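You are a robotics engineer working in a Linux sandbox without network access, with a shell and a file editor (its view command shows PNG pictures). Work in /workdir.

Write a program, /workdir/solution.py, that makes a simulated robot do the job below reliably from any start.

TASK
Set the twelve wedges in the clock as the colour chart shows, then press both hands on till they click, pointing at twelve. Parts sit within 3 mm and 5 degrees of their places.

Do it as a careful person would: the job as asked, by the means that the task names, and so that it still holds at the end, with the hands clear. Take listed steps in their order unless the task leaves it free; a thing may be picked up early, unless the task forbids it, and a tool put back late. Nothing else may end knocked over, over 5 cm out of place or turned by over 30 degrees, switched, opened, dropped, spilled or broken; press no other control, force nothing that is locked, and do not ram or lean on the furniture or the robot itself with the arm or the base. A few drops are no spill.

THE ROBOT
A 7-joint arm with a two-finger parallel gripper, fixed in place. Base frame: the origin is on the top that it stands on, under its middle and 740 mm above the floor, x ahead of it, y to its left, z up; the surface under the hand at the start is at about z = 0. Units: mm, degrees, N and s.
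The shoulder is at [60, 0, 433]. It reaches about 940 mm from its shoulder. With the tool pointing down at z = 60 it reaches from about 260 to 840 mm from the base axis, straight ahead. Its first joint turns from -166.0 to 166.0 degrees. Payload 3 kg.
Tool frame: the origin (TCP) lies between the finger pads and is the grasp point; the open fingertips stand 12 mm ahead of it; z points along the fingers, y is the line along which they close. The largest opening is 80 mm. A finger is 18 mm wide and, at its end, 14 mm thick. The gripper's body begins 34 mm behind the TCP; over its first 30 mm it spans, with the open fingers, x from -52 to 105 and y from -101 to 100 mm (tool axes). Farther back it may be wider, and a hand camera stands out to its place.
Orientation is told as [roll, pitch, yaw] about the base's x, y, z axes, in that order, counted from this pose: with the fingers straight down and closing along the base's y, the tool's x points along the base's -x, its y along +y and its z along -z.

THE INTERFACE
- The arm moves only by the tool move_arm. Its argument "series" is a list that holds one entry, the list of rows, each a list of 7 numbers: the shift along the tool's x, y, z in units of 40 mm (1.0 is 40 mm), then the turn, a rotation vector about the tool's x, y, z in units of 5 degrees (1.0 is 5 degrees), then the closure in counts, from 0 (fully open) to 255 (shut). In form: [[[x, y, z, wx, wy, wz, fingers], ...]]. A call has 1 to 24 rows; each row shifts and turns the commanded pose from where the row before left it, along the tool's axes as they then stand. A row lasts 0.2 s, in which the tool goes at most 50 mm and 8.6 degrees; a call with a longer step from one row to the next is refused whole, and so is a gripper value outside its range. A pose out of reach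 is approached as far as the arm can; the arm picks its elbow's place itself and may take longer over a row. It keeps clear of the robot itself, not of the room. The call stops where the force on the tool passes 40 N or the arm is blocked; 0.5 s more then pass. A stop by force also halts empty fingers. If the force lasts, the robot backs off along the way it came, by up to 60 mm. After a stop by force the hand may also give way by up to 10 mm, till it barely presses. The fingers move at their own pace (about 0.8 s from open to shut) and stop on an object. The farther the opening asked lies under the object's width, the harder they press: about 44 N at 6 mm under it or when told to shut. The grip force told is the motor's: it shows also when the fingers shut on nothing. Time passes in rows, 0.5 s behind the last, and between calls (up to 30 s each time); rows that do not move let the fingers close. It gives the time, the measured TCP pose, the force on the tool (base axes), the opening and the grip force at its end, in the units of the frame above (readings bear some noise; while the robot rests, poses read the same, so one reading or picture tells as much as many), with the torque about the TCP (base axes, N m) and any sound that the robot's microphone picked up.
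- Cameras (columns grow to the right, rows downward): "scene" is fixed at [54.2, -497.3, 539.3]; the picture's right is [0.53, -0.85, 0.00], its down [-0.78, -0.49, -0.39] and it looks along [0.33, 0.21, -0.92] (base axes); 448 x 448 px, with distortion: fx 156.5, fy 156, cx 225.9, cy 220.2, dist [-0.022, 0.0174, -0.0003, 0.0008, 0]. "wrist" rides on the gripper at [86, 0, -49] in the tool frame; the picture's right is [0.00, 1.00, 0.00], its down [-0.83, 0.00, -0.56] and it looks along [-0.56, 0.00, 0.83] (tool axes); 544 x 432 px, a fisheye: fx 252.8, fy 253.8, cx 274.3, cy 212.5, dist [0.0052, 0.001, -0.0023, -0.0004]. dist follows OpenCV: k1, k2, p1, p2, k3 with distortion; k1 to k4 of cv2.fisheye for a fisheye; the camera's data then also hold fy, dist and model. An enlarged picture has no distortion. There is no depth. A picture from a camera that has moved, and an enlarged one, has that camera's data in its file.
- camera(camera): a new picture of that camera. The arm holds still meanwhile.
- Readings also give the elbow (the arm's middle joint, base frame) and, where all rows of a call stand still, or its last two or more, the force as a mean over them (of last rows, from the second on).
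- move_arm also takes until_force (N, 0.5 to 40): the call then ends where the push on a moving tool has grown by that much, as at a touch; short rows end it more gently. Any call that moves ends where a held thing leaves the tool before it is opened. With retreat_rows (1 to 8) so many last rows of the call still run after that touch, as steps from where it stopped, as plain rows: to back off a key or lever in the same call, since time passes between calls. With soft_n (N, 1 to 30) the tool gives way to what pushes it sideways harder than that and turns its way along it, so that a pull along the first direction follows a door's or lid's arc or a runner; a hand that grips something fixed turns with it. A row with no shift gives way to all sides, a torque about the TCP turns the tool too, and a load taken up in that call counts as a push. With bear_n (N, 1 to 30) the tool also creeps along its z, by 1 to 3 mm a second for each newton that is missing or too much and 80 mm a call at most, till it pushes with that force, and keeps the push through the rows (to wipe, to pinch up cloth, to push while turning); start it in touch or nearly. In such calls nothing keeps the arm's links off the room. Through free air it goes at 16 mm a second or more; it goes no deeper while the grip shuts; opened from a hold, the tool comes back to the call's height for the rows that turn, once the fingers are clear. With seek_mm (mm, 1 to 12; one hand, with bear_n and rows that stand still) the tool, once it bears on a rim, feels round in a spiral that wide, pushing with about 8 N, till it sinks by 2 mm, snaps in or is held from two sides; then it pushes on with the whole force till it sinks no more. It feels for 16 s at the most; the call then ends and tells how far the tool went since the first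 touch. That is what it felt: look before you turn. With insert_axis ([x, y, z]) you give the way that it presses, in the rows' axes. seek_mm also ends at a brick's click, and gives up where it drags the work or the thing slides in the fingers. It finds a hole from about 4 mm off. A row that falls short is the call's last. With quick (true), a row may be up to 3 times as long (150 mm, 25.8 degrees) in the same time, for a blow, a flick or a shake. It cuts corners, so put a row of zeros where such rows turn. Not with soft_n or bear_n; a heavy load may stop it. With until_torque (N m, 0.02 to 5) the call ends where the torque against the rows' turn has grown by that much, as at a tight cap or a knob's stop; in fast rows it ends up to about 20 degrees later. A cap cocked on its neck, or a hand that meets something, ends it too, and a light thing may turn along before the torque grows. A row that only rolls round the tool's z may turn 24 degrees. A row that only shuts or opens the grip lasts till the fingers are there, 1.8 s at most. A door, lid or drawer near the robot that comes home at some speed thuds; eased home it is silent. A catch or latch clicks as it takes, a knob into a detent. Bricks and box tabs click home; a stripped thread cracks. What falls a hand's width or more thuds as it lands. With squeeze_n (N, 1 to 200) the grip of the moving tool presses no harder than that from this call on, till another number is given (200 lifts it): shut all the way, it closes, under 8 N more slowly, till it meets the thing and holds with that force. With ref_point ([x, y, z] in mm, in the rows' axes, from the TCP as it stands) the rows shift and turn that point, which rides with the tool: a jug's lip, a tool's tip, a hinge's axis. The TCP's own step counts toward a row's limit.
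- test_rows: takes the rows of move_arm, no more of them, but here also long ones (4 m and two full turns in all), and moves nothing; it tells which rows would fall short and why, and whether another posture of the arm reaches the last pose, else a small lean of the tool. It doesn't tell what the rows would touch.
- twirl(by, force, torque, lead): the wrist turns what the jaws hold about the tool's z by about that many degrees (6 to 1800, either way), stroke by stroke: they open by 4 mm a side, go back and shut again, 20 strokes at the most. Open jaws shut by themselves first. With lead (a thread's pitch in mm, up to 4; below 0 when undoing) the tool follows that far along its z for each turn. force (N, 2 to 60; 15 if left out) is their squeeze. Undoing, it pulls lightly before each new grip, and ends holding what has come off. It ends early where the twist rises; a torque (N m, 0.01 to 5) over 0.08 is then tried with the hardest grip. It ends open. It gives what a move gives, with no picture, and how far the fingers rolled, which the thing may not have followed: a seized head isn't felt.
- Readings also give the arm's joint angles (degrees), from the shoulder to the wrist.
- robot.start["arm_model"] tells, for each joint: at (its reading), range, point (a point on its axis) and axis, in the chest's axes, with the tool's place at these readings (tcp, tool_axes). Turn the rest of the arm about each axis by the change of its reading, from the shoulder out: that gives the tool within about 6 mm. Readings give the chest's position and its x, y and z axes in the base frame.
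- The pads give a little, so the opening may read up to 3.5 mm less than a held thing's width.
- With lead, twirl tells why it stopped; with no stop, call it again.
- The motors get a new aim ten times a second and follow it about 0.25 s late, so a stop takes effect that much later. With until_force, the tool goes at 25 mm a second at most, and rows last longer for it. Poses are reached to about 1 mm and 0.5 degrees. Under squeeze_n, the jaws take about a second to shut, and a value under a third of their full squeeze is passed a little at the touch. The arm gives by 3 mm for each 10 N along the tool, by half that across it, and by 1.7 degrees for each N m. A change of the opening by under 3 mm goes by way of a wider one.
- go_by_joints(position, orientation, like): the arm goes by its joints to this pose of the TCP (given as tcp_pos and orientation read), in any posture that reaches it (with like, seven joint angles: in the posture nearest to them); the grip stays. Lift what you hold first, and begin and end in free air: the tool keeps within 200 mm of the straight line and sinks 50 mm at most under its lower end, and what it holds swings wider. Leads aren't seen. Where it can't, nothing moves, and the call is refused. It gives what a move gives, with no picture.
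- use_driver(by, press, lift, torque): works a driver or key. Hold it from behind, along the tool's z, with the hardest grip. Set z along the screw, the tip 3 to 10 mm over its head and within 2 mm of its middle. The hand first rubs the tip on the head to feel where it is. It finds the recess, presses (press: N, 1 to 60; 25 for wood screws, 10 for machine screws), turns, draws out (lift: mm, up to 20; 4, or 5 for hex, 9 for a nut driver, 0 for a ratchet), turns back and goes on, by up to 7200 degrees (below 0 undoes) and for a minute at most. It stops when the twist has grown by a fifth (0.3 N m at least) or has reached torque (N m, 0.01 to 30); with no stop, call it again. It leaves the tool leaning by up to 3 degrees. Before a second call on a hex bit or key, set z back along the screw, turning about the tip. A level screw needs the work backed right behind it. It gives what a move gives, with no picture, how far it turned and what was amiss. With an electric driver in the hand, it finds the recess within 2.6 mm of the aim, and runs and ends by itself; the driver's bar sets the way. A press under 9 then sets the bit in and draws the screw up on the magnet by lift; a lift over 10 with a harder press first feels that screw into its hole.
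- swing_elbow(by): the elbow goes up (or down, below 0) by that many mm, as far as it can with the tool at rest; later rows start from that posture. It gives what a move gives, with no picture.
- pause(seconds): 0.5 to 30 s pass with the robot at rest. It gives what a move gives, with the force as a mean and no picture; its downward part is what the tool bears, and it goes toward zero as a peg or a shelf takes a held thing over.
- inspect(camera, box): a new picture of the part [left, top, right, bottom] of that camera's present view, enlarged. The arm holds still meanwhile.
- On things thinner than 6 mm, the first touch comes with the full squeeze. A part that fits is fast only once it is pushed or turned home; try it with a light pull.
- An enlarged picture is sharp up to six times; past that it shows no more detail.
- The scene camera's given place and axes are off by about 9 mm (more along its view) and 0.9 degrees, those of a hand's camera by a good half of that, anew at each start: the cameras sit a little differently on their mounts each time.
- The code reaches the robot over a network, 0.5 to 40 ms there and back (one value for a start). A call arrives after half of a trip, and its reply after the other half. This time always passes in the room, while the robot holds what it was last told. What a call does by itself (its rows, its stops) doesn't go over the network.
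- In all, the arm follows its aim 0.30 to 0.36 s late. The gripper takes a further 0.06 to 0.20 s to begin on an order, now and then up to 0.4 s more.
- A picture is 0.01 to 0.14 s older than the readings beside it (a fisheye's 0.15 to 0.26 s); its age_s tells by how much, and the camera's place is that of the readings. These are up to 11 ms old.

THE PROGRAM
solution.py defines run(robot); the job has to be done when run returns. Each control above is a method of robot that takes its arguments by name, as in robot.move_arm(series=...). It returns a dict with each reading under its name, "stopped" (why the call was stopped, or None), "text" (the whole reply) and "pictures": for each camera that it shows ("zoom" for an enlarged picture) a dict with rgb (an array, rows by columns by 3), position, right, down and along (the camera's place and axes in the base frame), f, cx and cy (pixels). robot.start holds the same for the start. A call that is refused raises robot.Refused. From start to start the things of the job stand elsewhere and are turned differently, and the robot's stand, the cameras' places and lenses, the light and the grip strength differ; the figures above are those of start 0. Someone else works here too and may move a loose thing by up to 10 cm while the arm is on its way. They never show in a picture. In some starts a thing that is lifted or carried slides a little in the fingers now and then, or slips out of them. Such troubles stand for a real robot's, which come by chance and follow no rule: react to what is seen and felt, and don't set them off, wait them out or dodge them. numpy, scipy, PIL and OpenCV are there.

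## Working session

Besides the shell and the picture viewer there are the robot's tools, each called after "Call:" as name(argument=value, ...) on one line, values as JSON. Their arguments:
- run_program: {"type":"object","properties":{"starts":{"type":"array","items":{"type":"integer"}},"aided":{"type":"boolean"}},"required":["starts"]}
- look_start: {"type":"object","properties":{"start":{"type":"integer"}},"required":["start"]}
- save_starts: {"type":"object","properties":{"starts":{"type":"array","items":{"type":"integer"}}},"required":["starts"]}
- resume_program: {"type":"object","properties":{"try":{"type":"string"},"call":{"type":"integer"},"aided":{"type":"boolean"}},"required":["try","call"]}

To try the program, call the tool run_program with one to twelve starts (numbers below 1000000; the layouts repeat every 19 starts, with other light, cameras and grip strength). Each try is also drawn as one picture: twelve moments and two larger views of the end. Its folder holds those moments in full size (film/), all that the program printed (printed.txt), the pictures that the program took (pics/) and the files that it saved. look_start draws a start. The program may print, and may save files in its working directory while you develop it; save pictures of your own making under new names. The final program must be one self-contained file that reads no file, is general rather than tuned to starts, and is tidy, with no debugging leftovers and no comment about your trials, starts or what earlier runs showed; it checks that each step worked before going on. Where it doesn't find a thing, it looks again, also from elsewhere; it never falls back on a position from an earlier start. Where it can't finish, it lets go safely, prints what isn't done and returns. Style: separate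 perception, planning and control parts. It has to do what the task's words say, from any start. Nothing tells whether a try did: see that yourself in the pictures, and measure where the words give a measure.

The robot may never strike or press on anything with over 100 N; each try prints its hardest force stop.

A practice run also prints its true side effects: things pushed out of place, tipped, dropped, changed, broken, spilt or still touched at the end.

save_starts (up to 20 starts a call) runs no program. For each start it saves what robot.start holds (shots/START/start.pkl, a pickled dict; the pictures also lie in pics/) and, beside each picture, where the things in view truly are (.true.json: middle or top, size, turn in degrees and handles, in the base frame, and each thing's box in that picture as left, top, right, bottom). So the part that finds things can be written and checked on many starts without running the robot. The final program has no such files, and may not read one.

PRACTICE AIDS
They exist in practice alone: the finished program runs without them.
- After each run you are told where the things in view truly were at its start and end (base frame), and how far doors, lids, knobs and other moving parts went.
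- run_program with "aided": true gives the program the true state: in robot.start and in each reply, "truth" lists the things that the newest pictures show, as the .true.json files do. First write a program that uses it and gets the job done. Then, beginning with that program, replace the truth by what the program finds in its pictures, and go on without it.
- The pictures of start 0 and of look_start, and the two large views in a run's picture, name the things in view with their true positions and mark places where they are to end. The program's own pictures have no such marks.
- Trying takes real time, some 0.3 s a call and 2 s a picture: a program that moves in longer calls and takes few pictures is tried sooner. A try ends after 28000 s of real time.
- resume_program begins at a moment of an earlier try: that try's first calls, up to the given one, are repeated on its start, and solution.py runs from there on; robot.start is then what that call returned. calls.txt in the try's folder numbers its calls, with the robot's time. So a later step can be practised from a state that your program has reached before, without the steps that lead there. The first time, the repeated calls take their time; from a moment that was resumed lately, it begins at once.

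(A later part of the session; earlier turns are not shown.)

```bash
cd /workdir && sed -n 331,634p src/30_planning.py
```

```text
        return distances.min(axis=0).reshape(len(postures), -1).min(axis=1) - 62

    def follows(self, first, *later):
        """Whether the arm gets from the first pose, unless that has failed twice, to the later ones without a jump."""
        start = self.postures([first])[0]
        if np.isnan(start).any() or sum(is_near(first, failure, 9, 5) for failure in self.failures) >= 2:
            return False
        ends = self.kinematics.solve(later, np.repeat(start, len(later), axis=0))
        return bool(np.abs(ends - start).max() < 50 and self.link_clearance(ends).min() > 0)

    # ---- Views

    def views_of(self, target, distance, wishes, clouds, earlier=()):
        """For each wish (bearing from the robot's side, slant), a pose that shows the target from a new side."""
        bearing = np.degrees(np.arctan2(target[1], target[0] - self.kinematics.shoulder[0]))
        options = np.array(list(itertools.product(range(-165, 181, 15), (0, 12, 24, 34, 46), (1, 1.25, 1.6))))
        tools = []
        for heading, slant, farther in options:
            axes = turn(Z, bearing + heading) @ turn(Y, 34 - slant) @ DOWN
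            tools.append(frame(axes, target - axes @ (LENS + LENS_AXIS * distance * farther)))
        strain = self.postures(tools)[1]
        rays = np.array([tool[:3, :3] @ LENS_AXIS for tool in tools])
        obstacles, chosen, used = self.scene.obstacles(), [], list(earlier)
        for heading, slant in wishes:
            wanted = turn(Z, bearing + heading) @ turn(Y, -slant) @ -Z
            costs = (strain + np.degrees(np.arccos(np.clip(rays @ wanted, -1, 1))) + 35 * (options[:, 2] - 1)
                     + 0.05 * np.abs(options[:, 0] - heading))
            for ray in used:
                costs = costs + 2 * np.maximum(32 - np.degrees(np.arccos(np.clip(rays @ ray, -1, 1))), 0)
            for index in np.argsort(costs)[:np.isfinite(costs).sum()]:
                if self.sees(tools[index], target) and obstacles.clearance(clouds, [tools[index]], 30) > 25:
                    chosen.append(tools[index])
                    used.append(rays[index])
                    break
        return chosen

    def sees(self, tool, target):
        near = target + at_height(circle(22, 6), 8)
        return not any(solid.hides(apply(tool, LENS), near).any() for solid in STAND + self.scene.chart_solids())

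    # ---- Grips

    def pick_with(self, part, grip):
        """The way to take the part with that grip, or None."""
        tool = part.pose @ grip.tool
        back, others = -self.APPROACH * tool[:3, 2], self.scene.obstacles(without=part)
        if others.clearance(hand_clouds(grip.width), [tool], 1) < 0:
            return None
        itself = Obstacles(part.solids)
        for slack in (10, 7, 4.5, 3):
            clouds = hand_clouds(grip.width + 2 * slack)
            room = min(others.clearance(clouds, line_of(tool, back), 4), itself.clearance(clouds, line_of(tool, back), 4))
            if room >= 0:
                break
        else:
            return None
        clouds = hand_clouds(grip.width, part.shape, inverse(grip.tool))
        for lift in (self.LIFT * Z, self.LIFT * unit(unit(back) + Z), self.LIFT * unit(back + 10 * Z)):
            if (others.clearance(clouds, line_of(shifted(tool, 0.15 * lift), 0.85 * lift), 1) >= 0
                    and self.follows(shifted(tool, back), tool, shifted(tool, lift))):
                return Pick(grip, tool, shifted(tool, back), grip.width + 2 * slack, lift, 10 - slack + 4 - room)
        return None

    def put_at(self, part, goal, in_hand, width, leeway=0.0):
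        """The way to set the held part down at the goal and let go, or None. The margins may shrink by `leeway`."""
        tool, others = goal @ inverse(in_hand), self.scene.obstacles(without=part)
        way = line_of(tool, self.HOVER * Z)
        lying = [solid.grown(0.5) for other in self.scene.loose if other is not part for solid in other.solids]
        if (others.clearance(hand_clouds(width), way, 1, -leeway) < -leeway
                or lying and Obstacles(lying).clearance(hand_clouds(width, part.shape, in_hand)[2:], way, 1) < 0):
            return None
        for slack in (4.5, 3, 2):
            least = -0.3 - leeway * (slack < 3)
            room = others.clearance(hand_clouds(width + 2 * slack), way, 3, least)
            if room >= least:
                cost = 2 * (4.5 - slack) + 5 * (3 - room)
                return Put(tool, way[-1], width + 2 * slack, cost) if self.follows(way[-1], tool) else None
        return None

    def cheapest(self, part, options, to_seat, tries=250):
        """The best step that can be made of the (cost, grip, goal) options, or None."""
        if not options:
            return None
        picks = self.postures([part.pose @ grip.tool for _, grip, _ in options])
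        puts = self.postures([goal @ grip.tool for _, grip, goal in options])
        costs = np.array([cost for cost, _, _ in options]) + picks[1] + puts[1]
        costs += np.nan_to_num(0.02 * np.abs(picks[0] - puts[0]).max(axis=1))
        best, known = None, {}
        for index in np.argsort(costs)[:np.isfinite(costs).sum()]:
            _, grip, goal = options[index]
            if best and (costs[index] >= best.cost or tries < 0):
                break
            if id(grip) not in known:
                known[id(grip)] = self.pick_with(part, grip)
            pick = known[id(grip)]
            put = pick and self.put_at(part, goal, inverse(grip.tool), grip.width)
            tries -= 1 if best else 0
            if put and (best is None or costs[index] + pick.cost + put.cost < best.cost):
                best = Step(part, pick, to_seat, costs[index] + pick.cost + put.cost)
        return best

    def usable_grips(self, part):
        return [grip for grip in grips_for(part.shape)
                if lean_of(part.pose @ grip.tool) < 68 and abs((part.pose @ grip.tool)[2, 1]) < 0.7]

    def seatings(self, part, grips):
        """The (cost, grip, goal) options to bring the part to its seat with these grips."""
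        options = []
        for grip, symmetry in itertools.product(grips, part.shape.symmetries):
            goal = self.scene.seat(part) @ symmetry
            lean = lean_of(goal @ grip.tool)
            if lean < 55 and abs((goal @ grip.tool)[2, 1]) < 0.1:
                options.append((grip.cost + 0.4 * lean, grip, goal))
        return options

    def plan_fitting(self, part):
        """The step that takes the part straight from where it lies to its seat, or None."""
        options = [(cost + 0.1 * lean_of(part.pose @ grip.tool), grip, goal)
                   for cost, grip, goal in self.seatings(part, self.usable_grips(part))]
        return self.cheapest(part, options, to_seat=True)

    def seat_cost(self, part):
        """The cost of the plainest grip with which the part can be seated, however it is picked."""
        options = sorted(self.seatings(part, grips_for(part.shape)), key=lambda option: option[0])
        return next((cost for cost, grip, goal in options if self.put_at(part, goal, inverse(grip.tool), grip.width)), np.inf)

    def bare_seat_cost(self, part):
        """The same with no other part about."""
        key = part.name, *(self.scene.seat(part)[:2, 3] // 10)
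        if key not in self.seat_costs:
            self.seat_costs[key] = Planner(self.kinematics, replace(self.scene, loose=[], fitted=[])).seat_cost(part)
        return self.seat_costs[key]

    def free_spots(self, part, near, count):
        """Level places, well clear of everything and within easy reach."""
        scene = self.scene
        grid = at_height(np.stack(np.meshgrid(np.arange(-100, 700, 20), np.arange(-700, 700, 20)), axis=-1), 10).reshape(-1, 3)
        things = scene.dial_solids() + scene.part_solids(without=part) + scene.clutter
        things += [solid.grown(70) for solid in scene.chart_solids() + [PLATE.placed(frame(origin=-70 * Z))]]
        room = np.minimum(Obstacles(things).distances(grid).min(axis=0), -Solid.prism(scene.table, -999, 999).distance(grid) - 80)
        for board in scene.boards:
            room[np.abs(Solid.prism(board.corners[:, :2], -999, 999).distance(grid)) < 38] = 0
        reach = np.linalg.norm(grid - self.kinematics.shoulder * [1, 1, 0], axis=1)
        costs = (3 * np.maximum(85 - room, 0) + 0.1 * np.linalg.norm(grid - near, axis=1)
                 + 0.5 * np.maximum(np.abs(reach - 440) - 100, 0) + np.where(room < 45, np.inf, 0))
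        spots = []
        while len(spots) < count and np.isfinite(costs.min()):
            spot = grid[costs.argmin()]
            spots.append(np.r_[spot[:2], scene.floor_at(spot)])
            costs[np.linalg.norm(grid - spot, axis=1) < 150] = np.inf
        return spots

    def restings(self, part, in_hand, spots):
        """(cost, pose) for ways to lay the held part on the spots, the nearer to flat the better."""
        ways = []
        for lean in np.arange(-60, 61, 7.5):
            axes = turn(Y, lean) @ DOWN @ in_hand[:3, :3]
            tilt = angle_between(upright_form(part.shape, frame(axes))[:3, 2], Z)
            ways.append((0.2 * abs(lean) + (tilt if tilt < 35 else 50 + 0.5 * abs(tilt - 90)), axes))
        found = []
        for (cost, axes), (rank, spot) in itertools.product(sorted(ways, key=lambda way: way[0])[:7], enumerate(spots)):
            bearing = np.degrees(np.arctan2(spot[1], spot[0]))
            height = -(part.shape.corners @ axes[2]).min()
            found += [(cost + 5 * rank, frame(turn(Z, bearing + heading) @ axes, spot + height * Z)) for heading in (0, 90, -90, 150)]
        return found

    def plan_shifting(self, part):
        """The step that takes the part to a free spot and lays it as flat as can be, or None."""
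        spots, picks = self.free_spots(part, part.middle, 2), []
        grips = self.usable_grips(part)
        strain = self.postures([part.pose @ grip.tool for grip in grips])[1] if grips else []
        covered = set()
        for grip in sorted((g for g, s in zip(grips, strain) if s < np.inf), key=lambda g: g.cost):
            if grip.tool[:3, :3].tobytes() not in covered and self.pick_with(part, grip):
                covered.add(grip.tool[:3, :3].tobytes())
                picks.append(grip)
        options = [(grip.cost + 0.2 * lean_of(part.pose @ grip.tool) + cost, grip, goal)
                   for grip in picks for cost, goal in self.restings(part, inverse(grip.tool), spots)]
        return self.cheapest(part, sorted(options, key=lambda option: option[0])[:1500], to_seat=False, tries=20)

    def plan_laying(self, part, in_hand, width, near):
        """The way to lay the held part on a free spot, if possible so that it can go to its seat from there; or None."""
        options = self.restings(part, in_hand, self.free_spots(part, near, 3))
        strain = self.postures([goal @ inverse(in_hand) for _, goal in options])[1] if options else []
        ranked = sorted((cost + s, index) for index, ((cost, _), s) in enumerate(zip(options, strain)) if s < np.inf)
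        puts = []
        for _, index in ranked:
            goal = options[index][1]
            put = self.put_at(part, goal, in_hand, width)
            if put and self.plan_fitting(replace(part, pose=settled_on(part.shape, goal))):
                return put
            puts += [put] if put else []
            if len(puts) == 5:
                break
        return puts[0] if puts else None

    # ---- The order of the work

    def urgency(self, part):
        """Cramped seats, and then parts that lie close to the stand, are best dealt with while the dial is empty."""
        cost = self.bare_seat_cost(part)
        if 6 < cost < np.inf:
            return 1 + cost
        return float(PLATE.distance(np.array([[*part.middle[:2], 80]]))[0] < 70)

    def plan_making_way(self, part, reach):
        """The step that shifts the part or one lying within reach of it; or one that hems in its seat."""
        scene = self.scene
        if self.seat_cost(part) < np.inf:
            place, others = part.middle, scene.loose
        elif self.bare_seat_cost(part) < np.inf:
            place, others, reach = scene.seat(part)[:3, 3], [other for other in scene.loose + scene.fitted if other is not part], 70
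        else:
            return None
        near = sorted(((np.linalg.norm(other.middle - place), other) for other in others), key=lambda pair: pair[0])
        return next(filter(None, (self.plan_shifting(other) for distance, other in near if distance <= reach)), None)

    def next_step(self, parts):
        """What to do next for these parts, given in their order of preference; or None."""
        awkward = []
        for part in parts:
            step = self.plan_fitting(part)
            if self.urgency(part):
                step = step or self.plan_making_way(part, 0)
            if step and (self.urgency(part) or step.cost < self.EASY):
                return step
            awkward += [step] if step else []
        if awkward:
            return min(awkward, key=lambda step: step.cost)
        return next(filter(None, (self.plan_making_way(part, reach) for reach in (0, 110) for part in parts)), None)

    # ---- Paths

    def sweep(self, a, b):
        """The postures and tool poses that the arm passes as its joints turn evenly from a to b."""
        ends = self.kinematics.forward(np.array([a, b]))[0]
        count = int(max(np.abs(b - a).max() / 4, np.linalg.norm(ends[1, :3, 3] - ends[0, :3, 3]) / 15)) + 3
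        postures = a + np.linspace(0, 1, count)[:, None] * (b - a)
        return postures, self.kinematics.forward(postures)[0]

    def legs(self, a, b):
        """The ends of the legs from a to b, each so straight that the robot has no cause to go another way."""
        places = self.sweep(a, b)[1][:, :3, 3]
        aside = np.linalg.norm(np.cross(places - places[0], unit(places[-1] - places[0])), axis=1)
        if aside.max() < 150 and places[:, 2].min() > min(places[0, 2], places[-1, 2]) - 30:
            return [b]
        return self.legs(a, (a + b) / 2) + self.legs((a + b) / 2, b)

    def swing_is_clear(self, a, b, clouds, obstacles, room):
        """Whether the joints can turn evenly from a to b. Close to the ends, their own room will do."""
        postures, tools = self.sweep(a, b)
        links = self.link_clearance(postures)
        if links.min() < min(0, links[0], links[-1]):
            return False
        strides = np.linalg.norm(np.diff(tools[:, :3, 3], axis=0), axis=1) + np.abs(b - a).max() / len(tools)
        travelled = np.r_[0, np.cumsum(strides)]
        first, last = (obstacles.clearance(clouds, [tool], room) - 1 for tool in tools[[0, -1]])
        needed = np.minimum(room, np.minimum(first + 0.15 * travelled, last + 0.15 * (travelled[-1] - travelled)))
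        return all(obstacles.clearance(clouds, [tool], room) >= need for tool, need in zip(tools[1:-1], needed[1:-1]))

    def path(self, start, tool, clouds):
        """(pose, posture) stations that lead from the start posture to the pose, or None."""
        goal = self.postures([tool])[0][0]
        if np.isnan(goal).any():
            return None
        obstacles, here = self.scene.obstacles(), self.kinematics.tool_at(start)

        def raised(pose, posture, rise, inward):
            toward = unit((self.kinematics.shoulder - pose[:3, 3]) * [1, 1, 0])
            return self.kinematics.solve([shifted(pose, rise * Z + inward * toward)], [posture])[0]

        def tucked(posture):
            return np.array([posture[0] + posture[2] * np.cos(np.radians(posture[1])), -15, 0, 150, 0, 45, posture[6]])

        steps = ((40, 0), (90, 0), (60, 60), (60, -60), (150, 0), (130, 120))
        routes = [[]] + [[raised(blend(here, tool, 0.5), (start + goal) / 2, *step)] for step in steps]
        for step in steps:
            leave, arrive = raised(here, start, *step), raised(tool, goal, *step)
            routes += [[leave], [arrive], [leave, arrive]]
        for step in steps:
            leave, arrive = raised(here, start, *step), raised(tool, goal, *step)
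            across = [tucked(start) + share * (tucked(goal) - tucked(start)) for share in (0, 0.33, 0.67, 1)]
            routes += [[leave, (across[0] + across[3]) / 2, arrive], [leave, *across, arrive], across]
        for route in routes:
            stations = np.array([start, *route, goal])
            if np.isnan(stations).any():
                continue
            legs = list(zip(stations, stations[1:]))
            if (obstacles.clearance(clouds, self.kinematics.forward(stations)[0][1:-1], 12) >= 10
                    and all(self.swing_is_clear(a, b, clouds, obstacles, 15) for a, b in legs)):
                ends = [end for a, b in legs for end in self.legs(a, b)]
                return [(self.kinematics.tool_at(end), end) for end in ends[:-1]] + [(tool, goal)]
        return None

    def ways_out(self, posture, tool, clouds):
        """Poses a little way off in freer air that the arm reaches in a straight line, the best first."""
        obstacles, inward = self.scene.obstacles(), unit((self.kinematics.shoulder - tool[:3, 3]) * [1, 1, 0])
        ways = [Z, -tool[:3, 2], Z + inward, Z - inward] * bool(tool[2, 3] < 400) + [inward, -inward]
        goals = [shifted(tool, 70 * unit(way)) for way in ways]
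        turns = np.abs(self.kinematics.solve(goals, [posture] * len(goals)) - posture).max(axis=1)
        least = min(obstacles.clearance(clouds, [tool], 1, -50), 0) - 1
        goals = [goal for goal, degrees in zip(goals, turns)
                 if degrees < 35 and obstacles.clearance(clouds, line_of(tool, (goal - tool)[:3, 3]), 1, least) >= least]
        return sorted(goals, key=lambda goal: -round(obstacles.clearance(clouds, [goal], 30) / 10))
```

```bash
cd /workdir && sed -n 1,300p src/40_control.py
```

```text
# ======================================================================================
# Control
# ======================================================================================

PART_NAMES = [f"wedge {hour}" for hour in HOURS] + [HOUR_HAND.name, MINUTE_HAND.name]

# How high over its seat a part is when it begins to enter the pocket or to go over the post.
ENTRY_HEIGHTS = {WEDGE: DIAL_FACE - POCKET_FLOOR, HOUR_HAND: SLEEVE_TOP - NUT_TOP, MINUTE_HAND: PIN_TOP - SLEEVE_TOP}

# The way on which a part feels for its opening: across the fingers' closing line and along it.
SWEEP = np.array([(0, 0), (0.6, 0), (1.2, 0)] + [(way * x, y) for way, y in ((-1, 0), (1, 0.6), (-1, -0.6), (1, -1.2), (-1, 1.2))
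                                                 for x in np.arange(-1.8, 2.5, 0.6)])


class Stuck(Exception):
    """A step could not be carried out."""


class Slipped(Exception):
    """The held part has left the fingers."""


class Arm:
    """Moves the arm and the fingers, takes pictures, and keeps the latest readings."""

    def __init__(self, robot, camera):
        self.robot, self.camera = robot, camera
        self.lens = robot.start["pictures"]["wrist"]
        self.held_gap = None
        self.note(robot.start)
        self.aim, self.closure = self.tool, self.closure_for(self.gap)

    def note(self, reply):
        axes = Rotation.from_euler("xyz", reply["orientation"], degrees=True).as_matrix() @ DOWN
        self.tool, self.gap = frame(axes, reply["tcp_pos"]), reply["finger_gap"]
        self.posture, self.text = np.array(reply["joint angles"]), reply["text"]
        if self.held_gap is not None and self.gap < self.held_gap / 2:
            self.held_gap, self.aim = None, self.tool
            raise Slipped()

    @staticmethod
    def closure_for(gap):
        return int(np.clip(round(255 * (1 - gap / WIDEST_GAP)), 0, 255))

    def rows_through(self, poses, stride):
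        rows, last = [], self.aim
        for pose in poses:
            twist = twist_of(inverse(last) @ pose)
            count = int(max(np.linalg.norm(twist[:3]) / stride, np.degrees(np.linalg.norm(twist[3:])) / min(stride, 6))) + 1
            steps = [blend(last, pose, (i + 1) / count) for i in range(count)]
            for step in steps:
                twist, last = twist_of(inverse(last) @ step), step
                rows.append([*(twist[:3] / 40).tolist(), *(np.degrees(twist[3:]) / 5).tolist(), self.closure])
        return rows

    def glide(self, *poses, stride=25.0, touch=None):
        """Moves in straight lines through the poses. Returns whether it got there without being stopped."""
        rows, options = self.rows_through(poses, stride), {} if touch is None else {"until_force": touch}
        for first in range(0, len(rows), 24):
            reply = self.robot.move_arm(series=[rows[first:first + 24]], **options)
            self.note(reply)
            if reply["stopped"] or "out of reach" in reply["text"]:
                self.aim = self.tool
                return False
        self.aim = poses[-1]
        return True

    def steer(self, *poses, **options):
        """Like glide, but makes up for the offset that is now read between the tool and its aim."""
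        offset = inverse(self.tool) @ self.aim
        return self.glide(*(pose @ offset for pose in poses), **options)

    def bear(self, force, shift=np.zeros(3), rows=3, **options):
        """Pushes straight down with that force while it shifts sideways."""
        into_tool = self.tool[:3, :3].T
        row = [*(into_tool @ shift / 40 / rows).tolist(), 0, 0, 0, self.closure]
        self.note(self.robot.move_arm(series=[[row] * rows], bear_n=force, insert_axis=(into_tool @ -Z).tolist(), **options))
        self.aim = self.tool

    def can_glide(self, *poses):
        return "fall short" not in self.robot.test_rows(series=[self.rows_through(poses, 25.0)[:24]])["text"]

    def swing(self, tool, posture):
        """Goes to the pose by the joints. Returns whether it got there, or None if the robot refused."""
        orientation = Rotation.from_matrix(tool[:3, :3] @ DOWN).as_euler("xyz", degrees=True)
        try:
            reply = self.robot.go_by_joints(position=tool[:3, 3].tolist(), orientation=orientation.tolist(), like=posture.tolist())
        except self.robot.Refused:
            return None
        self.note(reply)
        arrived = not reply["stopped"] and np.linalg.norm(self.tool[:3, 3] - tool[:3, 3]) < 8
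        self.aim = tool if arrived else self.tool
        return arrived

    def open(self, gap=WIDEST_GAP):
        self.held_gap = None
        if self.closure != self.closure_for(gap):
            self.closure = self.closure_for(gap)
            self.glide(self.aim)

    def shut(self, width):
        """Shuts the fingers. Returns whether they hold something of about that width."""
        self.closure = 255
        self.glide(self.aim)
        self.held_gap = self.gap if -5.5 < self.gap - width < 3.5 else None
        return self.held_gap is not None

    def look(self, half=None, lower=0):
        """A wrist picture from rest: the whole view, or so many pixels round a point below its middle, enlarged."""
        self.note(self.robot.pause(seconds=0.8))
        if half is None:
            picture = self.robot.camera(camera="wrist")["pictures"]["wrist"]
        else:
            x, y, half = int(self.lens["cx"]), int(self.lens["cy"]) + lower, int(half)
            picture = self.robot.inspect(camera="wrist", box=[x - half, y - half, x + half, y + half])["pictures"]["zoom"]
        return View(picture, self.camera, robot_screens(self.tool, self.gap))

    def look_at(self, target, radius):
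        distance = np.linalg.norm(apply(self.tool, LENS) - target)
        return self.look(half=min(self.lens["f"] * np.arctan(radius / distance), 150))

    def look_at_fingers(self):
        return self.look(half=125, lower=45)


class Job:
    """The job's steps: map the table, find the parts, fit them one by one, and check the result."""
    ROUNDS_PER_PART = 8

    def __init__(self, robot):
        self.camera = Camera()
        self.arm = Arm(robot, self.camera)
        self.scene = Scene()
        self.planner = Planner(Kinematics(robot.start), self.scene)
        self.chart_colours = None
        self.held, self.grip, self.in_hand = None, None, None
        self.clicked, self.rounds = set(), Counter()

    # ---- Getting about

    def clouds(self):
        return hand_clouds(self.arm.gap, self.held and self.held.shape, self.in_hand)

    def travel(self, tool):
        """Goes to the pose by a clear path. Returns whether it got there."""
        for _ in range(3):
            if self.follow_path(tool):
                return True
            if not self.back_off():
                break
        self.planner.failures += [tool] * 2
        return False

    def follow_path(self, tool):
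        """Goes leg by leg, and plans anew where the arm has taken another posture than it was asked to."""
        for _ in range(3):
            stations = self.planner.path(self.arm.posture, tool, self.clouds())
            if stations is None:
                return False
            for pose, posture in stations:
                if not self.go_leg(pose, posture):
                    return False
                if pose is tool:
                    return True
                if np.abs(self.arm.posture - posture).max() > 20:
                    break
        return False

    def go_leg(self, tool, posture, halvings=3):
        """A leg that the robot refuses is halved, and a short rest of it is gone in a straight line."""
        arm = self.arm
        arrived = arm.swing(tool, posture)
        if arrived is not None:
            return arrived
        if is_near(arm.tool, tool, 70, 20):
            return arm.can_glide(tool) and arm.glide(tool, stride=10, touch=8)
        middle = (arm.posture + posture) / 2
        return (halvings > 0 and self.go_leg(self.planner.kinematics.tool_at(middle), middle, halvings - 1)
                and self.go_leg(tool, posture, halvings - 1))

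    def back_off(self):
        """Draws the hand a little way into freer air. Returns whether it moved."""
        arm = self.arm
        return any(arm.can_glide(goal) and arm.glide(goal, touch=8)
                   for goal in self.planner.ways_out(arm.posture, arm.tool, self.clouds()))

    # ---- Looking

    def views_of(self, target, radius, distance, wishes):
        tools = self.planner.views_of(target, distance, wishes, self.clouds())
        tools.sort(key=lambda tool: self.planner.postures([tool])[0][0, 6])
        if tools and self.arm.posture[6] > self.planner.postures(tools)[0][:, 6].mean():
            tools.reverse()
        return [self.arm.look_at(target, radius) for tool in tools if self.travel(tool)]

    def overview(self, bearings, lean=8):
        """Whole pictures from high above the table, at these bearings round the robot."""
        views = []
        for bearing in sorted(bearings, reverse=bool(self.arm.posture[0] > np.mean(bearings))):
            above = turn(Z, bearing) @ (350 * X) + self.planner.kinematics.shoulder * [1, 1, 0] + 480 * Z
            if self.travel(frame(turn(Z, bearing) @ turn(Y, lean) @ DOWN, above)):
                views.append(self.arm.look())
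        return views

    def map_table(self):
        """Finds the table, the chart and the dial, tunes the camera on the dial and reads the chart."""
        scene, views = self.scene, []
        x, y, z = self.arm.tool[:3, 3]
        inward = min(1, 390 / np.hypot(x, y))
        self.arm.glide(shifted(self.arm.tool, 25 * Z), frame(self.arm.tool[:3, :3], (x * inward, y * inward, max(z + 25, 340))))
        for bearings in ((-90, -45, 0, 45, 90), (-112, -68, -22, 22, 68, 112)):
            views += self.overview(bearings)
            balance_on_table(views, self.camera)
            scene.table = find_table(views)
            scene.chart = None if scene.table is None else find_chart(views, scene.table, 0.3)
            scene.dial = None if scene.chart is None else find_dial(views, scene.chart_solids())
            if scene.dial is not None:
                break
        else:
            raise Stuck("the chart and the dial were not both found")
        self.tune_camera()
        scene.table = find_table(views)
        self.study_chart(views)
        return self.map_things(views)

    def study_chart(self, views):
        """Measures the chart and reads its colours: in these pictures, or else in new ones from before it."""
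        scene = self.scene
        x, y, _ = scene.chart[:3, 3] - self.planner.kinematics.shoulder
        for bearings in ((), (-15, 15), (-35, 0, 35)):
            views = self.overview(np.degrees(np.arctan2(y, x)) + bearings, lean=0) if bearings else views
            chart = find_chart(views, scene.table, 0.65) if views else None
            if chart is not None:
                scene.chart, self.chart_colours = chart, read_chart(views, chart)
            if self.chart_colours:
                return
        raise Stuck("the chart could not be read")

    def tune_camera(self):
        scene, views = self.scene, []
        middle = apply(scene.dial, DIAL_FACE * Z)
        for turned in (0, 30):
            views += self.views_of(middle, 160, 400, [(turned, 0)])
            views += self.views_of(middle, 150, 240, [(turned - 80, 34), (turned, 34), (turned + 80, 34)])
            rough = find_dial(views, scene.chart_solids(), around=middle)
            fit = calibrate_on_dial(views, self.camera, scene.dial if rough is None else rough)
            if fit.score > 0.75 and len(views) > 2:
                scene.dial = turned_to_twelve(views, fit.pose)
                return
            self.camera.mount, self.camera.lens = np.eye(4), np.zeros(3)
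        raise Stuck("the dial could not be measured")

    def map_things(self, views):
        """Maps the boards and the clutter, and returns the spots where parts may lie."""
        scene = self.scene
        screens = scene.chart_solids() + scene.dial_solids()
        scene.boards = find_boards(views, scene.table, screens)
        scene.clutter, spots = find_clutter_and_spots(views, scene.table, screens)
        return spots

    def examine(self, target, radius=160, turned=0):
        """Looks at a place from three sides, and brings all that is known about it up to date."""
        scene = self.scene
        views = self.views_of(np.r_[target[:2], 20], radius, 300, [(turned - 70, 32), (turned + 70, 32), (turned, 0)])
        if len(views) < 2:
            return
        if not self.follow_dial(views):
            self.find_dial_again()
        large = scene.large_solids()
        for part in scene.loose + scene.fitted:
            screens = large + scene.part_solids(without=part) + [DIAL_BODY.placed(scene.dial).grown(-0.8)]
            if sum(view.shows(apply(part.pose, part.shape.corners), screens=large).all() for view in views) >= 2:
                fit = fit_resting(views, part.shape, part.pose, scene.dial, screens)
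                if fit.score > 0.65 and fit.count > 25:
                    part.pose, part.score = fit.pose, max(fit.score, part.score)
                    part.colours += face_colours(views, part, screens)
                    scene.enter(part)
                elif fit.count > 25:
                    scene.forget(part)
        scene.loose += find_parts(views, scene.dial, large, scene.loose + scene.fitted)
        self.sort_out()

    def follow_dial(self, views):
        """Measures the dial anew if the pictures show it. Returns False if it is not where it was."""
        scene = self.scene
        screens = scene.large_solids() + [solid for part in scene.loose for solid in part.solids]
        if self.held:
            screens += [solid.placed(self.arm.tool @ self.in_hand).grown(1) for solid in self.held.shape.solids]
        fit = fit_dial(views, scene.dial, scene.fitted, screens)
        if fit.score < 0.7 and fit.count > 20:
            fit = max(fit, fit_dial(views, scene.dial, scene.fitted, screens, (8, 6, 4, 2.5, 1.5, 1, 0.6)), key=lambda f: f.score)
        if fit.score > 0.6 and fit.count > 20:
            scene.move_dial(frame(fit.pose[:3, :3], (*fit.pose[:2, 3], scene.dial[2, 3])))
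        return fit.score > 0.6 or fit.count <= 20

    def find_dial_again(self):
        scene = self.scene
        for turned in (0, 40):
            middle = apply(scene.dial, DIAL_FACE * Z)
```

```bash
cd /workdir && sed -n 301,605p src/40_control.py; cat src/dev_tail.py; cat devtools.py; cat t_common.py
```

```text
            views = self.views_of(middle, 260, 400, [(turned, 0), (turned + 90, 12)])
            rough = find_dial(views, scene.chart_solids(), around=middle) if views else None
            if rough is not None:
                fit = fit_dial(views, turned_to_twelve(views, rough), scene.fitted, (), (6, 4, 2.5, 1.5, 1, 0.6))
                if fit.score > 0.6:
                    return scene.move_dial(frame(fit.pose[:3, :3], (*fit.pose[:2, 3], scene.dial[2, 3])))
        raise Stuck("the dial was not found again")

    def sort_out(self):
        """Gives each wedge the hour that has its colour on the chart, and keeps the likeliest of each hand."""
        scene = self.scene
        parts, names = scene.fitted + sorted(scene.loose, key=lambda part: -part.score), set()
        wedges = [part for part in parts if part.shape is WEDGE]
        for wedge, hour in zip(wedges, match_colours(wedges, self.chart_colours)):
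            wedge.hour = hour
        for part in parts:
            if part.name in PART_NAMES and part.name not in names:
                names.add(part.name)
                scene.enter(part)
            else:
                scene.forget(part)

    def all_found(self, least_score=0.0):
        return sum(part.score > least_score for part in self.scene.loose + self.scene.fitted) == len(PART_NAMES)

    def visit(self, spots, turned=0):
        """Examines the spots that no known part accounts for, a group at a time, until all parts are found."""
        while not self.all_found(0.8):
            known = [part.middle[:2] for part in self.scene.loose + self.scene.fitted]
            spots = [spot for spot in spots if all(np.linalg.norm(spot[:2] - other) > 32 for other in known)]
            if not spots:
                return
            group = [spots[0]]
            for spot in sorted(spots[1:], key=lambda spot: np.linalg.norm(spot - spots[0])):
                if cv2.minEnclosingCircle(np.float32(group + [spot])[:, :2].copy())[1] < 100:
                    group.append(spot)
            middle, radius = cv2.minEnclosingCircle(np.float32(group)[:, :2].copy())
            self.examine(np.array(middle), max(radius + 60, 110), turned)
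            spots = [spot for spot in spots if not any(spot is member for member in group)]

    def search(self, spots=()):
        """Looks for the parts that are not known: at the spots given, then all over the table."""
        self.visit(list(spots))
        for turned, bearings in ((35, (-90, -45, 0, 45, 90)), (-35, (-112, -68, -22, 22, 68, 112))):
            if self.all_found():
                return
            views = self.overview(bearings, lean=12)
            chart = find_chart(views, self.scene.table, 0.65)
            self.scene.chart = self.scene.chart if chart is None else chart
            if not self.follow_dial(views):
                self.find_dial_again()
            self.visit(self.map_things(views) + [apply(self.scene.dial, 14 * Z + offset) for offset in (60 * X, -60 * X)], turned)

    def look_for_lost(self, place):
        self.examine(place, 190)
        if not self.all_found():
            self.examine(place, 260, turned=35)
        self.search()

    # ---- Handling

    def still_there(self, part):
        """Checks from just above a part that it lies where it was seen, and sharpens its pose."""
        view, screens = self.arm.look_at_fingers(), self.scene.large_solids() + self.scene.part_solids(without=part)
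        fit = fit_resting([view], part.shape, part.pose, self.scene.dial, screens, play=0.7)
        if fit.count < 10:
            return True
        if fit.score > 0.55:
            part.pose = fit.pose
        return fit.score > 0.55

    def pick_up(self, part, pick):
        """Takes the part. Returns whether it is in the fingers; if not, its place has been looked at again."""
        arm = self.arm
        arm.open(max(pick.opening, arm.gap))
        if not self.travel(pick.before):
            return False
        if self.still_there(part):
            tool = part.pose @ pick.grip.tool
            arm.open(pick.opening)
            arm.glide(shifted(tool, pick.before[:3, 3] - pick.tool[:3, 3]), tool, stride=5, touch=5)
            if np.linalg.norm(arm.tool[:3, 3] - tool[:3, 3]) < 2.5 and arm.shut(pick.grip.width):
                self.held, self.grip, self.in_hand = part, pick.grip, pose_in_fingers(part, pick.grip, arm.tool)
                self.scene.forget(part)
                arm.glide(shifted(arm.aim, 0.2 * pick.lift), shifted(arm.aim, pick.lift), stride=12)
                return True
            self.planner.failures.append(pick.before)
            arm.open(pick.opening)
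            arm.glide(pick.before, stride=12)
        arm.open()
        self.look_for_lost(part.middle)
        return False

    def measure_held(self, view):
        fit = fit_held(view, self.held.shape, self.arm.tool, self.in_hand, self.grip.skew)
        if fit.score > 0.5:
            self.in_hand = fit.pose
        return fit.score > 0.5

    def let_go(self, put):
        """Opens the fingers and draws them straight up."""
        part, self.held = self.held, None
        part.pose = self.arm.tool @ self.in_hand
        self.arm.open(put.opening)
        self.arm.glide(shifted(self.arm.aim, 8 * Z), shifted(self.arm.aim, self.planner.HOVER * Z), stride=8)
        return part

    def lay_down(self):
        """Lays the held part on a free spot and looks how it has come to lie."""
        arm = self.arm
        self.measure_held(arm.look_at_fingers())
        for _ in range(4):
            put = self.planner.plan_laying(self.held, self.in_hand, arm.gap + 0.7, arm.tool[:3, 3])
            if put and self.travel(put.above):
                break
        else:
            raise Stuck(f"no place was found to lay the {self.held.name} down")
        arm.glide(shifted(put.tool, -4 * Z), stride=4, touch=3)
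        part = self.let_go(put)
        self.look_for_lost(part.middle)

    def plan_seating(self):
        part = self.held
        goals = [self.scene.seat(part) @ symmetry for symmetry in part.shape.symmetries]
        goal = min(goals, key=lambda goal: lean_of(goal @ inverse(self.in_hand)))
        return self.planner.put_at(part, goal, self.in_hand, self.arm.gap + 0.7, leeway=1.2)

    def height_over(self, put):
        return self.arm.tool[2, 3] - put.tool[2, 3]

    def lower_into(self, put, entry):
        """Comes down in stages, each setting right what the readings show, until it touches."""
        arm = self.arm
        for height in (entry + 7, entry + 2):
            midway = (self.height_over(put) + height) / 2
            if not arm.steer(shifted(put.tool, midway * Z), shifted(put.tool, height * Z), stride=4, touch=4):
                return
        arm.steer(shifted(put.tool, (entry + 1.2) * Z), shifted(put.tool, -3 * Z), stride=1.5, touch=4)

    def feel_for_opening(self, put):
        """Slides the held part about its place under a light push until it sinks. Returns whether it did."""
        arm = self.arm
        arm.bear(2)
        along = arm.tool[:3, 1] * [1, 1, 0]
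        axes, rim = np.array([np.cross(along, Z), along]), arm.tool[2, 3]
        lowest = rim
        for step in np.diff(np.r_[[axes @ (arm.tool - put.tool)[:3, 3]], SWEEP], axis=0):
            arm.bear(2, step @ axes)
            while arm.tool[2, 3] < lowest - 0.5:
                lowest = arm.tool[2, 3]
                arm.bear(3.5, rows=5, soft_n=1)
                if arm.tool[2, 3] < rim - 2.5:
                    return True
        return False

    def press_home(self, put, force):
        """Pushes on straight down. Returns whether a click was heard."""
        self.arm.glide(shifted(self.arm.aim, -(max(self.height_over(put), 0) + 3 + 0.3 * force) * Z), stride=1.0, touch=force)
        return heard_click(self.arm.text)

    def seat_held(self):
        """Fits the held part to the dial; where that fails, lays it down."""
        arm, part = self.arm, self.held
        entry, misses = ENTRY_HEIGHTS[part.shape], 0
        for _ in range(6):
            put = self.plan_seating()
            if put is None or misses == 2:
                break
            if not (self.is_over(put) or self.travel(put.above)):
                break
            view = arm.look_at_fingers()
            if not self.measure_held(view):
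                break
            if not self.follow_dial([view]):
                self.find_dial_again()
                continue
            put = self.plan_seating()
            if put is None or not self.is_over(put):
                continue
            self.lower_into(put, entry)
            early = self.height_over(put) - entry
            if (early < -2.5 or early < 4 and self.feel_for_opening(put)) and self.settle(put):
                return self.check_seated(self.let_go(put))
            misses += 1
            arm.glide(shifted(arm.tool, (self.planner.HOVER - self.height_over(put)) * Z), stride=10)
            if abs(early) < 4:
                self.correct_depth(early)
        self.lay_down()

    def correct_depth(self, early):
        """A touch that came early means that the held part is lower than it looked, along the line of sight."""
        sight = unit(apply(self.in_hand, self.held.shape.middle) - LENS)
        self.in_hand = shifted(self.in_hand, sight * early / max(-self.arm.tool[2, :3] @ sight, 0.5))

    def is_over(self, put):
        return is_near(put.above, self.arm.tool, 12, 12)

    def settle(self, put):
        """Pushes a part that has entered the rest of the way. Returns whether it is home."""
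        if self.held.shape is WEDGE:
            if self.height_over(put) > 0.7:
                self.arm.bear(4, rows=8, soft_n=1)
            return self.height_over(put) < 2.5
        clicked = heard_click(self.arm.text)
        for force in (6, 10, 16, 24):
            if not clicked and -3 < self.height_over(put) < (10 if force < 12 else 5):
                clicked = self.press_home(put, force)
        if clicked:
            self.clicked.add(self.held.name)
        return clicked or -3 < self.height_over(put) < 1.2

    def check_seated(self, part):
        """Looks from above whether the part that was just let go sits in its place."""
        scene = self.scene
        scene.loose.append(part)
        view = self.arm.look_at_fingers()
        self.follow_dial([view])
        screens = scene.part_solids(without=part) + [DIAL_BODY.placed(scene.dial).grown(-0.8)]
        fit = fit_part([view], part.shape, scene.seat(part), (2, 1.2, 0.7), springs((2, 2, 0.3), (0.5, 0.5, 5)), screens)
        part.pose = fit.pose
        scene.enter(part)
        if fit.score < 0.6 or part not in scene.fitted:
            self.look_for_lost(part.middle)

    # ---- The job

    def fit_all(self, shape):
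        """Fits the loose parts of one kind, as far as that can be done. A part that gives trouble waits its turn."""
        while True:
            parts = [part for part in self.scene.loose if part.shape is shape and self.rounds[part.name] < self.ROUNDS_PER_PART]
            parts.sort(key=lambda part: (self.rounds[part.name] // 4, -self.planner.urgency(part), part.hour))
            step = self.planner.next_step(parts)
            if step is None or self.rounds[step.part.name] > 2 * self.ROUNDS_PER_PART:
                return
            part = step.part
            self.rounds[part.name] += 1
            try:
                if self.pick_up(part, step.pick):
                    self.seat_held() if step.to_seat else self.lay_down()
            except Slipped:
                print(f"The {part.name} slipped out of the fingers.")
                self.held, place = None, self.arm.tool[:3, 3]
                self.back_off()
                self.arm.open()
                self.look_for_lost(place)

    def is_done(self, shape):
        return sum(part.shape is shape for part in self.scene.fitted) == (12 if shape is WEDGE else 1)

    def fit_and_check(self, *shapes):
        """Fits these kinds in their order, each only once the one before is done, and then looks the dial over."""
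        for _ in range(3):
            for shape in shapes:
                self.fit_all(shape)
                if not self.is_done(shape):
                    break
            self.arm.open()
            self.examine(self.scene.dial[:3, 3], 150)
            if all(map(self.is_done, shapes)):
                return True
            self.search()
        return False

    def work(self):
        self.search(self.map_table())
        if self.fit_and_check(WEDGE):
            self.fit_and_check(WEDGE, HOUR_HAND, MINUTE_HAND)

    def finish(self):
        """Lets go of anything still held where it cannot fall, and takes the hand clear."""
        arm = self.arm
        if arm.held_gap is not None:
            arm.glide(shifted(arm.tool, -arm.tool[2, 3] * Z), stride=5, touch=3)
            self.held = None
            arm.open(arm.gap + 8)
        if arm.tool[2, 3] < 150:
            self.back_off()
        arm.open()

    def report(self):
        fitted = {part.name: self.scene.misfit(part) for part in self.scene.fitted}
        astray = [name for name in PART_NAMES if name not in fitted]
        undone = [", ".join(astray) + " not in place"] if astray else []
        undone += [f"{part.name} not heard to click" for part in self.scene.fitted
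                   if part.shape is not WEDGE and part.name not in self.clicked]
        if undone:
            print("Not done: " + "; ".join(undone) + ".")
        else:
            distance, degrees = np.max(list(fitted.values()), axis=0)
            print(f"Done: all parts sit within {distance:.1f} mm and {degrees:.1f} degrees of their places; both hands clicked.")


def heard_click(text):
    return any(line.startswith("heard") and ("snap" in line or "click" in line) for line in text.splitlines())


def run(robot):
    job = Job(robot)
    try:
        job.work()
    except (Stuck, robot.Refused) as reason:
        print(f"Stopped early: {reason}.")
    with contextlib.suppress(Slipped, robot.Refused):
        job.finish()
    job.report()


# ---------------- development harness ----------------
import sys; sys.path.insert(0, '/workdir')
import devtools
run = devtools.wrap(globals())
"""Dev only: records every call to rec.pkl and traces the Job's steps into trace.txt."""
import pickle,time,traceback,functools,os,json,numpy as np
class Halt(Exception): pass
class Rec:
    def __init__(s,robot,log):
        s._r=robot; s.Refused=robot.Refused; s.start=robot.start; s._f=open('rec.pkl','wb'); pickle.dump(('start',{},robot.start),s._f); s._log=log; s.n=0; s.clock=0
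    def __getattr__(s,name):
        def call(**k):
            s.n+=1
            try: r=getattr(s._r,name)(**k)
            except s.Refused as e:
                pickle.dump((name,k,('refused',str(e))),s._f); s._log(f'!REFUSED {name} {e}'); raise
            pickle.dump((name,k,r),s._f); s._f.flush(); s.clock=r.get('clock',s.clock)
            h=[l for l in r['text'].split('\n') if l.startswith('heard') or 'out of reach' in l or 'fall short' in l]
            if r.get('stopped') or h: s._log(f"  ~{name} {(r.get('stopped') or '').replace('the force on the tool changed by as much as was asked; the commanded pose now lies on the row','touch')[:70].split(chr(39))[0]} {str(h)[:200] if h else ''} {r.get('tcp_pos')} F{r.get('contact_force')}")
            return r
        return call
def instrument(G,log):
    np.set_printoptions(suppress=True,linewidth=250)
    def f(v):
        if isinstance(v,G['Part']): return v.name
        if isinstance(v,G['Fit']): return f'Fit({v.score:.2f},{v.count:.0f})'
        if isinstance(v,G['Pick']): return f"Pick(w{v.grip.width:.0f} open{v.opening:.0f} lean{G['lean_of'](v.tool):.0f} at{v.tool[:3,3].round()})"
        if isinstance(v,G['Put']): return f"Put(lean{G['lean_of'](v.tool):.0f})"
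        if isinstance(v,G['Shape']): return v.name
        if isinstance(v,np.ndarray): return str((v[:3,3] if v.shape==(4,4) else v).round(1))
        if isinstance(v,(tuple,list)): return '['+','.join(f(x) for x in v[:6])+']'
        if isinstance(v,G['View']): return 'V'
        return str(round(v,2) if isinstance(v,float) else v)[:30]
    def tr(owner,name,post=None,pre=True):
        fn=owner[name] if isinstance(owner,dict) else getattr(owner,name)
        @functools.wraps(fn)
        def w(*a,**k):
            args=' '.join(f(x) for x in (a if isinstance(owner,dict) else a[1:]))
            if pre: log(f'>{name} {args}')
            r=fn(*a,**k); t=post(r,*a) if post else f(r)
            if t not in(None,'None'): log(f'  <{name} {t}')
            return r
        if isinstance(owner,dict): owner[name]=w
        else: setattr(owner,name,w)
    J=G['Job']; tw=lambda T:(lambda t:np.r_[t[:3],np.degrees(t[3:])].round(2))(G['twist_of'](T))
    for n in ('examine','look_for_lost','lay_down','find_dial_again','back_off','pick_up','search'): tr(J,n)
    tr(J,'travel',lambda r,*a:None if r else 'FAILED '+f(a[1]),False)
    tr(G['Planner'],'next_step',lambda r,*a:r and f'{r.part.name} seat={r.to_seat} cost {r.cost:.0f}',False); tr(J,'still_there',lambda r,*a:None if r else 'NO',False)
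    tr(J,'tune_camera',lambda r,j:f'{tw(j.camera.mount)} {(j.camera.lens*1000).round(1)} dial {f(j.scene.dial)} {np.degrees(np.arctan2(j.scene.dial[1,0],j.scene.dial[0,0])):.1f}',False)
    tr(G,'fit_held',lambda r,v,s,t,ih,sc:f'{f(r)} d{np.r_[(r.pose-ih)[:3,3].round(2),tw(r.pose@G["inverse"](ih))[3:]]}',False)
    tr(G,'fit_dial',lambda r,v,d,*a:f'{f(r)} d{tw(G["inverse"](d)@r.pose)[[0,1,2,5]]}',False)
    tr(G,'find_parts',lambda r,*a:' '.join(f'{p.shape.name[:3]}{p.middle.round()}t{G["angle_between"](p.pose[:3,2],G["Z"]):.0f}s{p.score:.2f}' for p in r),False)
    tr(J,'lower_into',lambda r,j,put,e:f'err{(j.arm.tool@j.in_hand-put.tool@j.in_hand)[:3,3].round(2)} rot{tw(G["inverse"](put.tool)@j.arm.tool)[3:]} lean{G["lean_of"](put.tool):.0f}',False)
    tr(J,'settle',lambda r,j,put:f'{r} h{j.height_over(put):.1f}',False)
    tr(J,'check_seated',lambda r,j,p:f'{p.name} fitted={p in j.scene.fitted} {tw(G["inverse"](j.scene.seat(p))@p.pose)}',False)
    fr=G['fit_resting']
    def fit_resting(views,shape,pose,*a,**k):
        r=fr(views,shape,pose,*a,**k)
        if len(views)==1: log(f'  <fit_resting {f(r)} d{tw(G["inverse"](pose)@r.pose)} z{r.pose[2,3]:.1f}')
        return r
    G['fit_resting']=fit_resting
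    tr(J,'feel_for_opening'); tr(J,'correct_depth'); tr(J,'press_home',lambda r,j,put,fo:f'{r} {fo}N h{j.height_over(put):.1f}',False)
    tr(J,'sort_out',lambda r,j:f'loose {len(j.scene.loose)} fitted {len(j.scene.fitted)}',False)
    tr(G['Arm'],'shut',lambda r,a,w:f'{r} gap {a.gap} for {w:.1f}',False)
def dump(j,start,path):
    s=j.scene
    def pk(p): return dict(shape=p.shape.name,pose=p.pose,score=p.score,colours=p.colours,hour=p.hour,on_dial=p.on_dial)
    pickle.dump(dict(table=s.table,chart=s.chart,dial=s.dial,boards=[b.corners for b in s.boards],clutter=[b.corners for b in s.clutter],loose=[pk(p) for p in s.loose],fitted=[pk(p) for p in s.fitted],
      held=j.held and pk(j.held),in_hand=j.in_hand,posture=j.arm.posture,gap=j.arm.gap,start={k:v for k,v in start.items() if k!='pictures'},chart_colours=j.chart_colours),open(path,'wb'))
def wrap(G):
    run=G['run']
    def dev_run(robot):
        t0=time.time(); out=open('trace.txt','w'); rec=None
        def log(s): out.write(f'{rec.n if rec else 0:4d} {rec.clock if rec else 0:5.0f} {time.time()-t0:5.0f} {s}\n'); out.flush()
        rec=Rec(robot,log); instrument(G,log)
        cfg=json.load(open('/workdir/dev.json')) if os.path.exists('/workdir/dev.json') else {}
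        fac=G['Job'].fit_and_check
        def fit_and_check(j,*a):
            if not os.path.exists('survey.pkl'): dump(j,robot.start,'survey.pkl')
            if not cfg.get('survey_only'): return fac(j,*a)
        G['Job'].fit_and_check=fit_and_check
        if cfg.get('max_parts'):
            ns=G['Planner'].next_step; cnt=[0]
            def next_step(j,p):
                cnt[0]+=1
                if cnt[0]>cfg['max_parts']: raise G['Stuck']('dev limit')
                return ns(j,p)
            G['Planner'].next_step=next_step
        try: run(rec)
        except Exception: log(traceback.format_exc()); print(traceback.format_exc()[-500:])
        log('end'); print(f'calls {rec.n} sim {rec.clock:.0f} real {time.time()-t0:.0f} cpu {time.process_time():.0f}')
    return dev_run
import pickle,time,numpy as np,cv2
from sol import *
import sol
np.set_printoptions(linewidth=200,suppress=True,precision=2)
STARTS=(1,3,4,8,9,11,14,17)
def ori2R(o): return Rotation.from_euler('xyz',o,degrees=True).as_matrix()@np.diag([-1.,1,-1])
def load(s,run='012'):
    L=pickle.load(open(f'runs/{run}_start{s}/log.pkl','rb'))
    try: T=pickle.load(open(f'runs/{run}_start{s}/truth.pkl','rb'))
    except OSError: T=None
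    cam=Camera(); V={}; tool=None
    for tag,r in L:
        if 'tcp_pos' in r: tool=frame(ori2R(r['orientation']),r['tcp_pos']); gap=r['finger_gap']
        for k,p in r.get('pictures',{}).items():
            if k=='scene': continue
            scr=sol.robot_screens(tool,gap) if tool is not None and hasattr(sol,'robot_screens') else ()
            v=View(p,cam,scr); v.tool=tool; V.setdefault(tag,[]).append(v)
    return V,T,cam
def true_dial(T):
    d=T['clock dial']; a=d['yaw']+90; return level_frame(*d['centre'][:2],0,a)@frame(origin=(-10,0,0))
def draw(view,outline,pose,im=None,reach=1,screens=(),k=1):
    if im is None: im=cv2.resize(view.rgb[...,::-1].astype(np.uint8),None,fx=k,fy=k,interpolation=cv2.INTER_CUBIC)
    t=trace_outline(view,outline.placed(pose),reach,screens)
    for p,a in zip(view.project(t.points),t.agreement):
        cv2.circle(im,tuple(np.round(((p+.5)*k-.5)*16).astype(int)),12,(0,255,0) if a>.5 else (255,0,255),-1,cv2.LINE_AA,4)
    return im
def grid(ims,n,out):
    H=max(i.shape[0] for i in ims);W=max(i.shape[1] for i in ims)
    ims=[cv2.copyMakeBorder(i,0,H-i.shape[0],0,W-i.shape[1],0) for i in ims]
    while len(ims)%n: ims.append(ims[0]*0)
    cv2.imwrite(out,np.vstack([np.hstack(ims[i:i+n]) for i in range(0,len(ims),n)]))
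def loadc(s,run='012'):
    V,T,cam=load(s,run); cam.mount,dial,cam.lens=pickle.load(open('v/mounts.pkl','rb'))[s]; return V,T,cam,dial
def crop(view,shape,pose,half=38,size=300,screens=()):
    c=apply(pose,shape.middle); u=view.project(c); h=half*view.focal[0]/np.linalg.norm(c-view.eye); k=size/2/h
    M=np.array([[k,0,size/2-k*u[0]],[0,k,size/2-k*u[1]]]); im=cv2.warpAffine(view.rgb[...,::-1].astype(np.uint8),M,(size,size),flags=cv2.INTER_CUBIC)
    own=[s.placed(pose).grown(-.6) for s in shape.solids] if len(shape.solids)>1 else []
    t=trace_outline(view,shape.outline.placed(pose),.5,[*screens,*own])
    for p,a in zip(view.project(t.points),t.agreement):
        cv2.circle(im,tuple(np.round((M@np.r_[p,1])*16).astype(int)),18,(0,255,0) if a>.5 else (255,0,255),-1,cv2.LINE_AA,4)
    return im
def rec(run):
    f=open(f'runs/{run}/rec.pkl','rb'); L=[]
    while True:
        try: L.append(pickle.load(f))
        except EOFError: return L
def tool_of(r): return frame(ori2R(r['orientation']),r['tcp_pos'])
def cam_of(run):
    import re
    t=[l for l in open(f'runs/{run}/trace.txt') if '<tune_camera' in l][0]; b=re.findall(r'\[([^\]]*)\]',t)
    m=np.array(b[0].split(),float); cam=Camera(); cam.mount=nudge(np.r_[m[:3],np.radians(m[3:])]); cam.lens=np.array(b[1].split(),float)/1000
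    return cam
def view_at(L,n,cam):
    k=n
    while not isinstance(L[k][2],dict) or 'tcp_pos' not in L[k][2]: k-=1
    r=L[k][2]; p=L[n][2]['pictures']; p=p.get('zoom') or p['wrist']
    v=View(p,cam,robot_screens(tool_of(r),r['finger_gap'])); v.tool=tool_of(r); v.truth={t['name']:t for t in L[n][2].get('truth',[])}; return v
class End(Exception): pass
class Replay:
    class Refused(Exception): pass
    def __init__(s,L,upto): s.L=L; s.start=L[0][2]; s.n=0; s.upto=upto
    def __getattr__(s,name):
        def call(**k):
            s.n+=1
            if s.n>s.upto or s.n>=len(s.L) or s.L[s.n][0]!=name: raise End(s.n)
            r=s.L[s.n][2]
            if isinstance(r,tuple): raise s.Refused(r[1])
            return r
        return call
def old_module(run):
    import types
    src=open(f'runs/{run}/solution.py').read().split('# ---------------- development')[0]; import sys
    m=types.ModuleType('old'); sys.modules['old']=m; exec(compile(src,f'runs/{run}/solution.py','exec'),m.__dict__); return m
def replay(run,upto,m=None):
    m=m or old_module(run); r=Replay(rec(run),upto); j=m.Job(r)
    try: j.work()
    except End as e: print('ended at',e)
    return m,j
def yaw_of(p): return float(np.degrees(np.arctan2(p[1,0],p[0,0])))
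def state(run,n=0):
    """scene saved by t_state.py -> (dict, scene, planner)"""
    d=pickle.load(open(f'v/state_{run}_{n}.pkl' if n else f'runs/{run}/survey.pkl','rb')); shapes={s.name:s for s in (WEDGE,HOUR_HAND,MINUTE_HAND)}
    mk=lambda p:Part(**dict(p,shape=shapes[p['shape']]))
    s=Scene(d['table'],d['chart'],d['dial'],[Solid(c) for c in d['boards']],[Solid(c) for c in d['clutter']],[mk(p) for p in d['loose']],[mk(p) for p in d['fitted']])
    d['held']=d['held'] and mk(d['held'])
    return d,s,Planner(Kinematics(d['start']),s)
```

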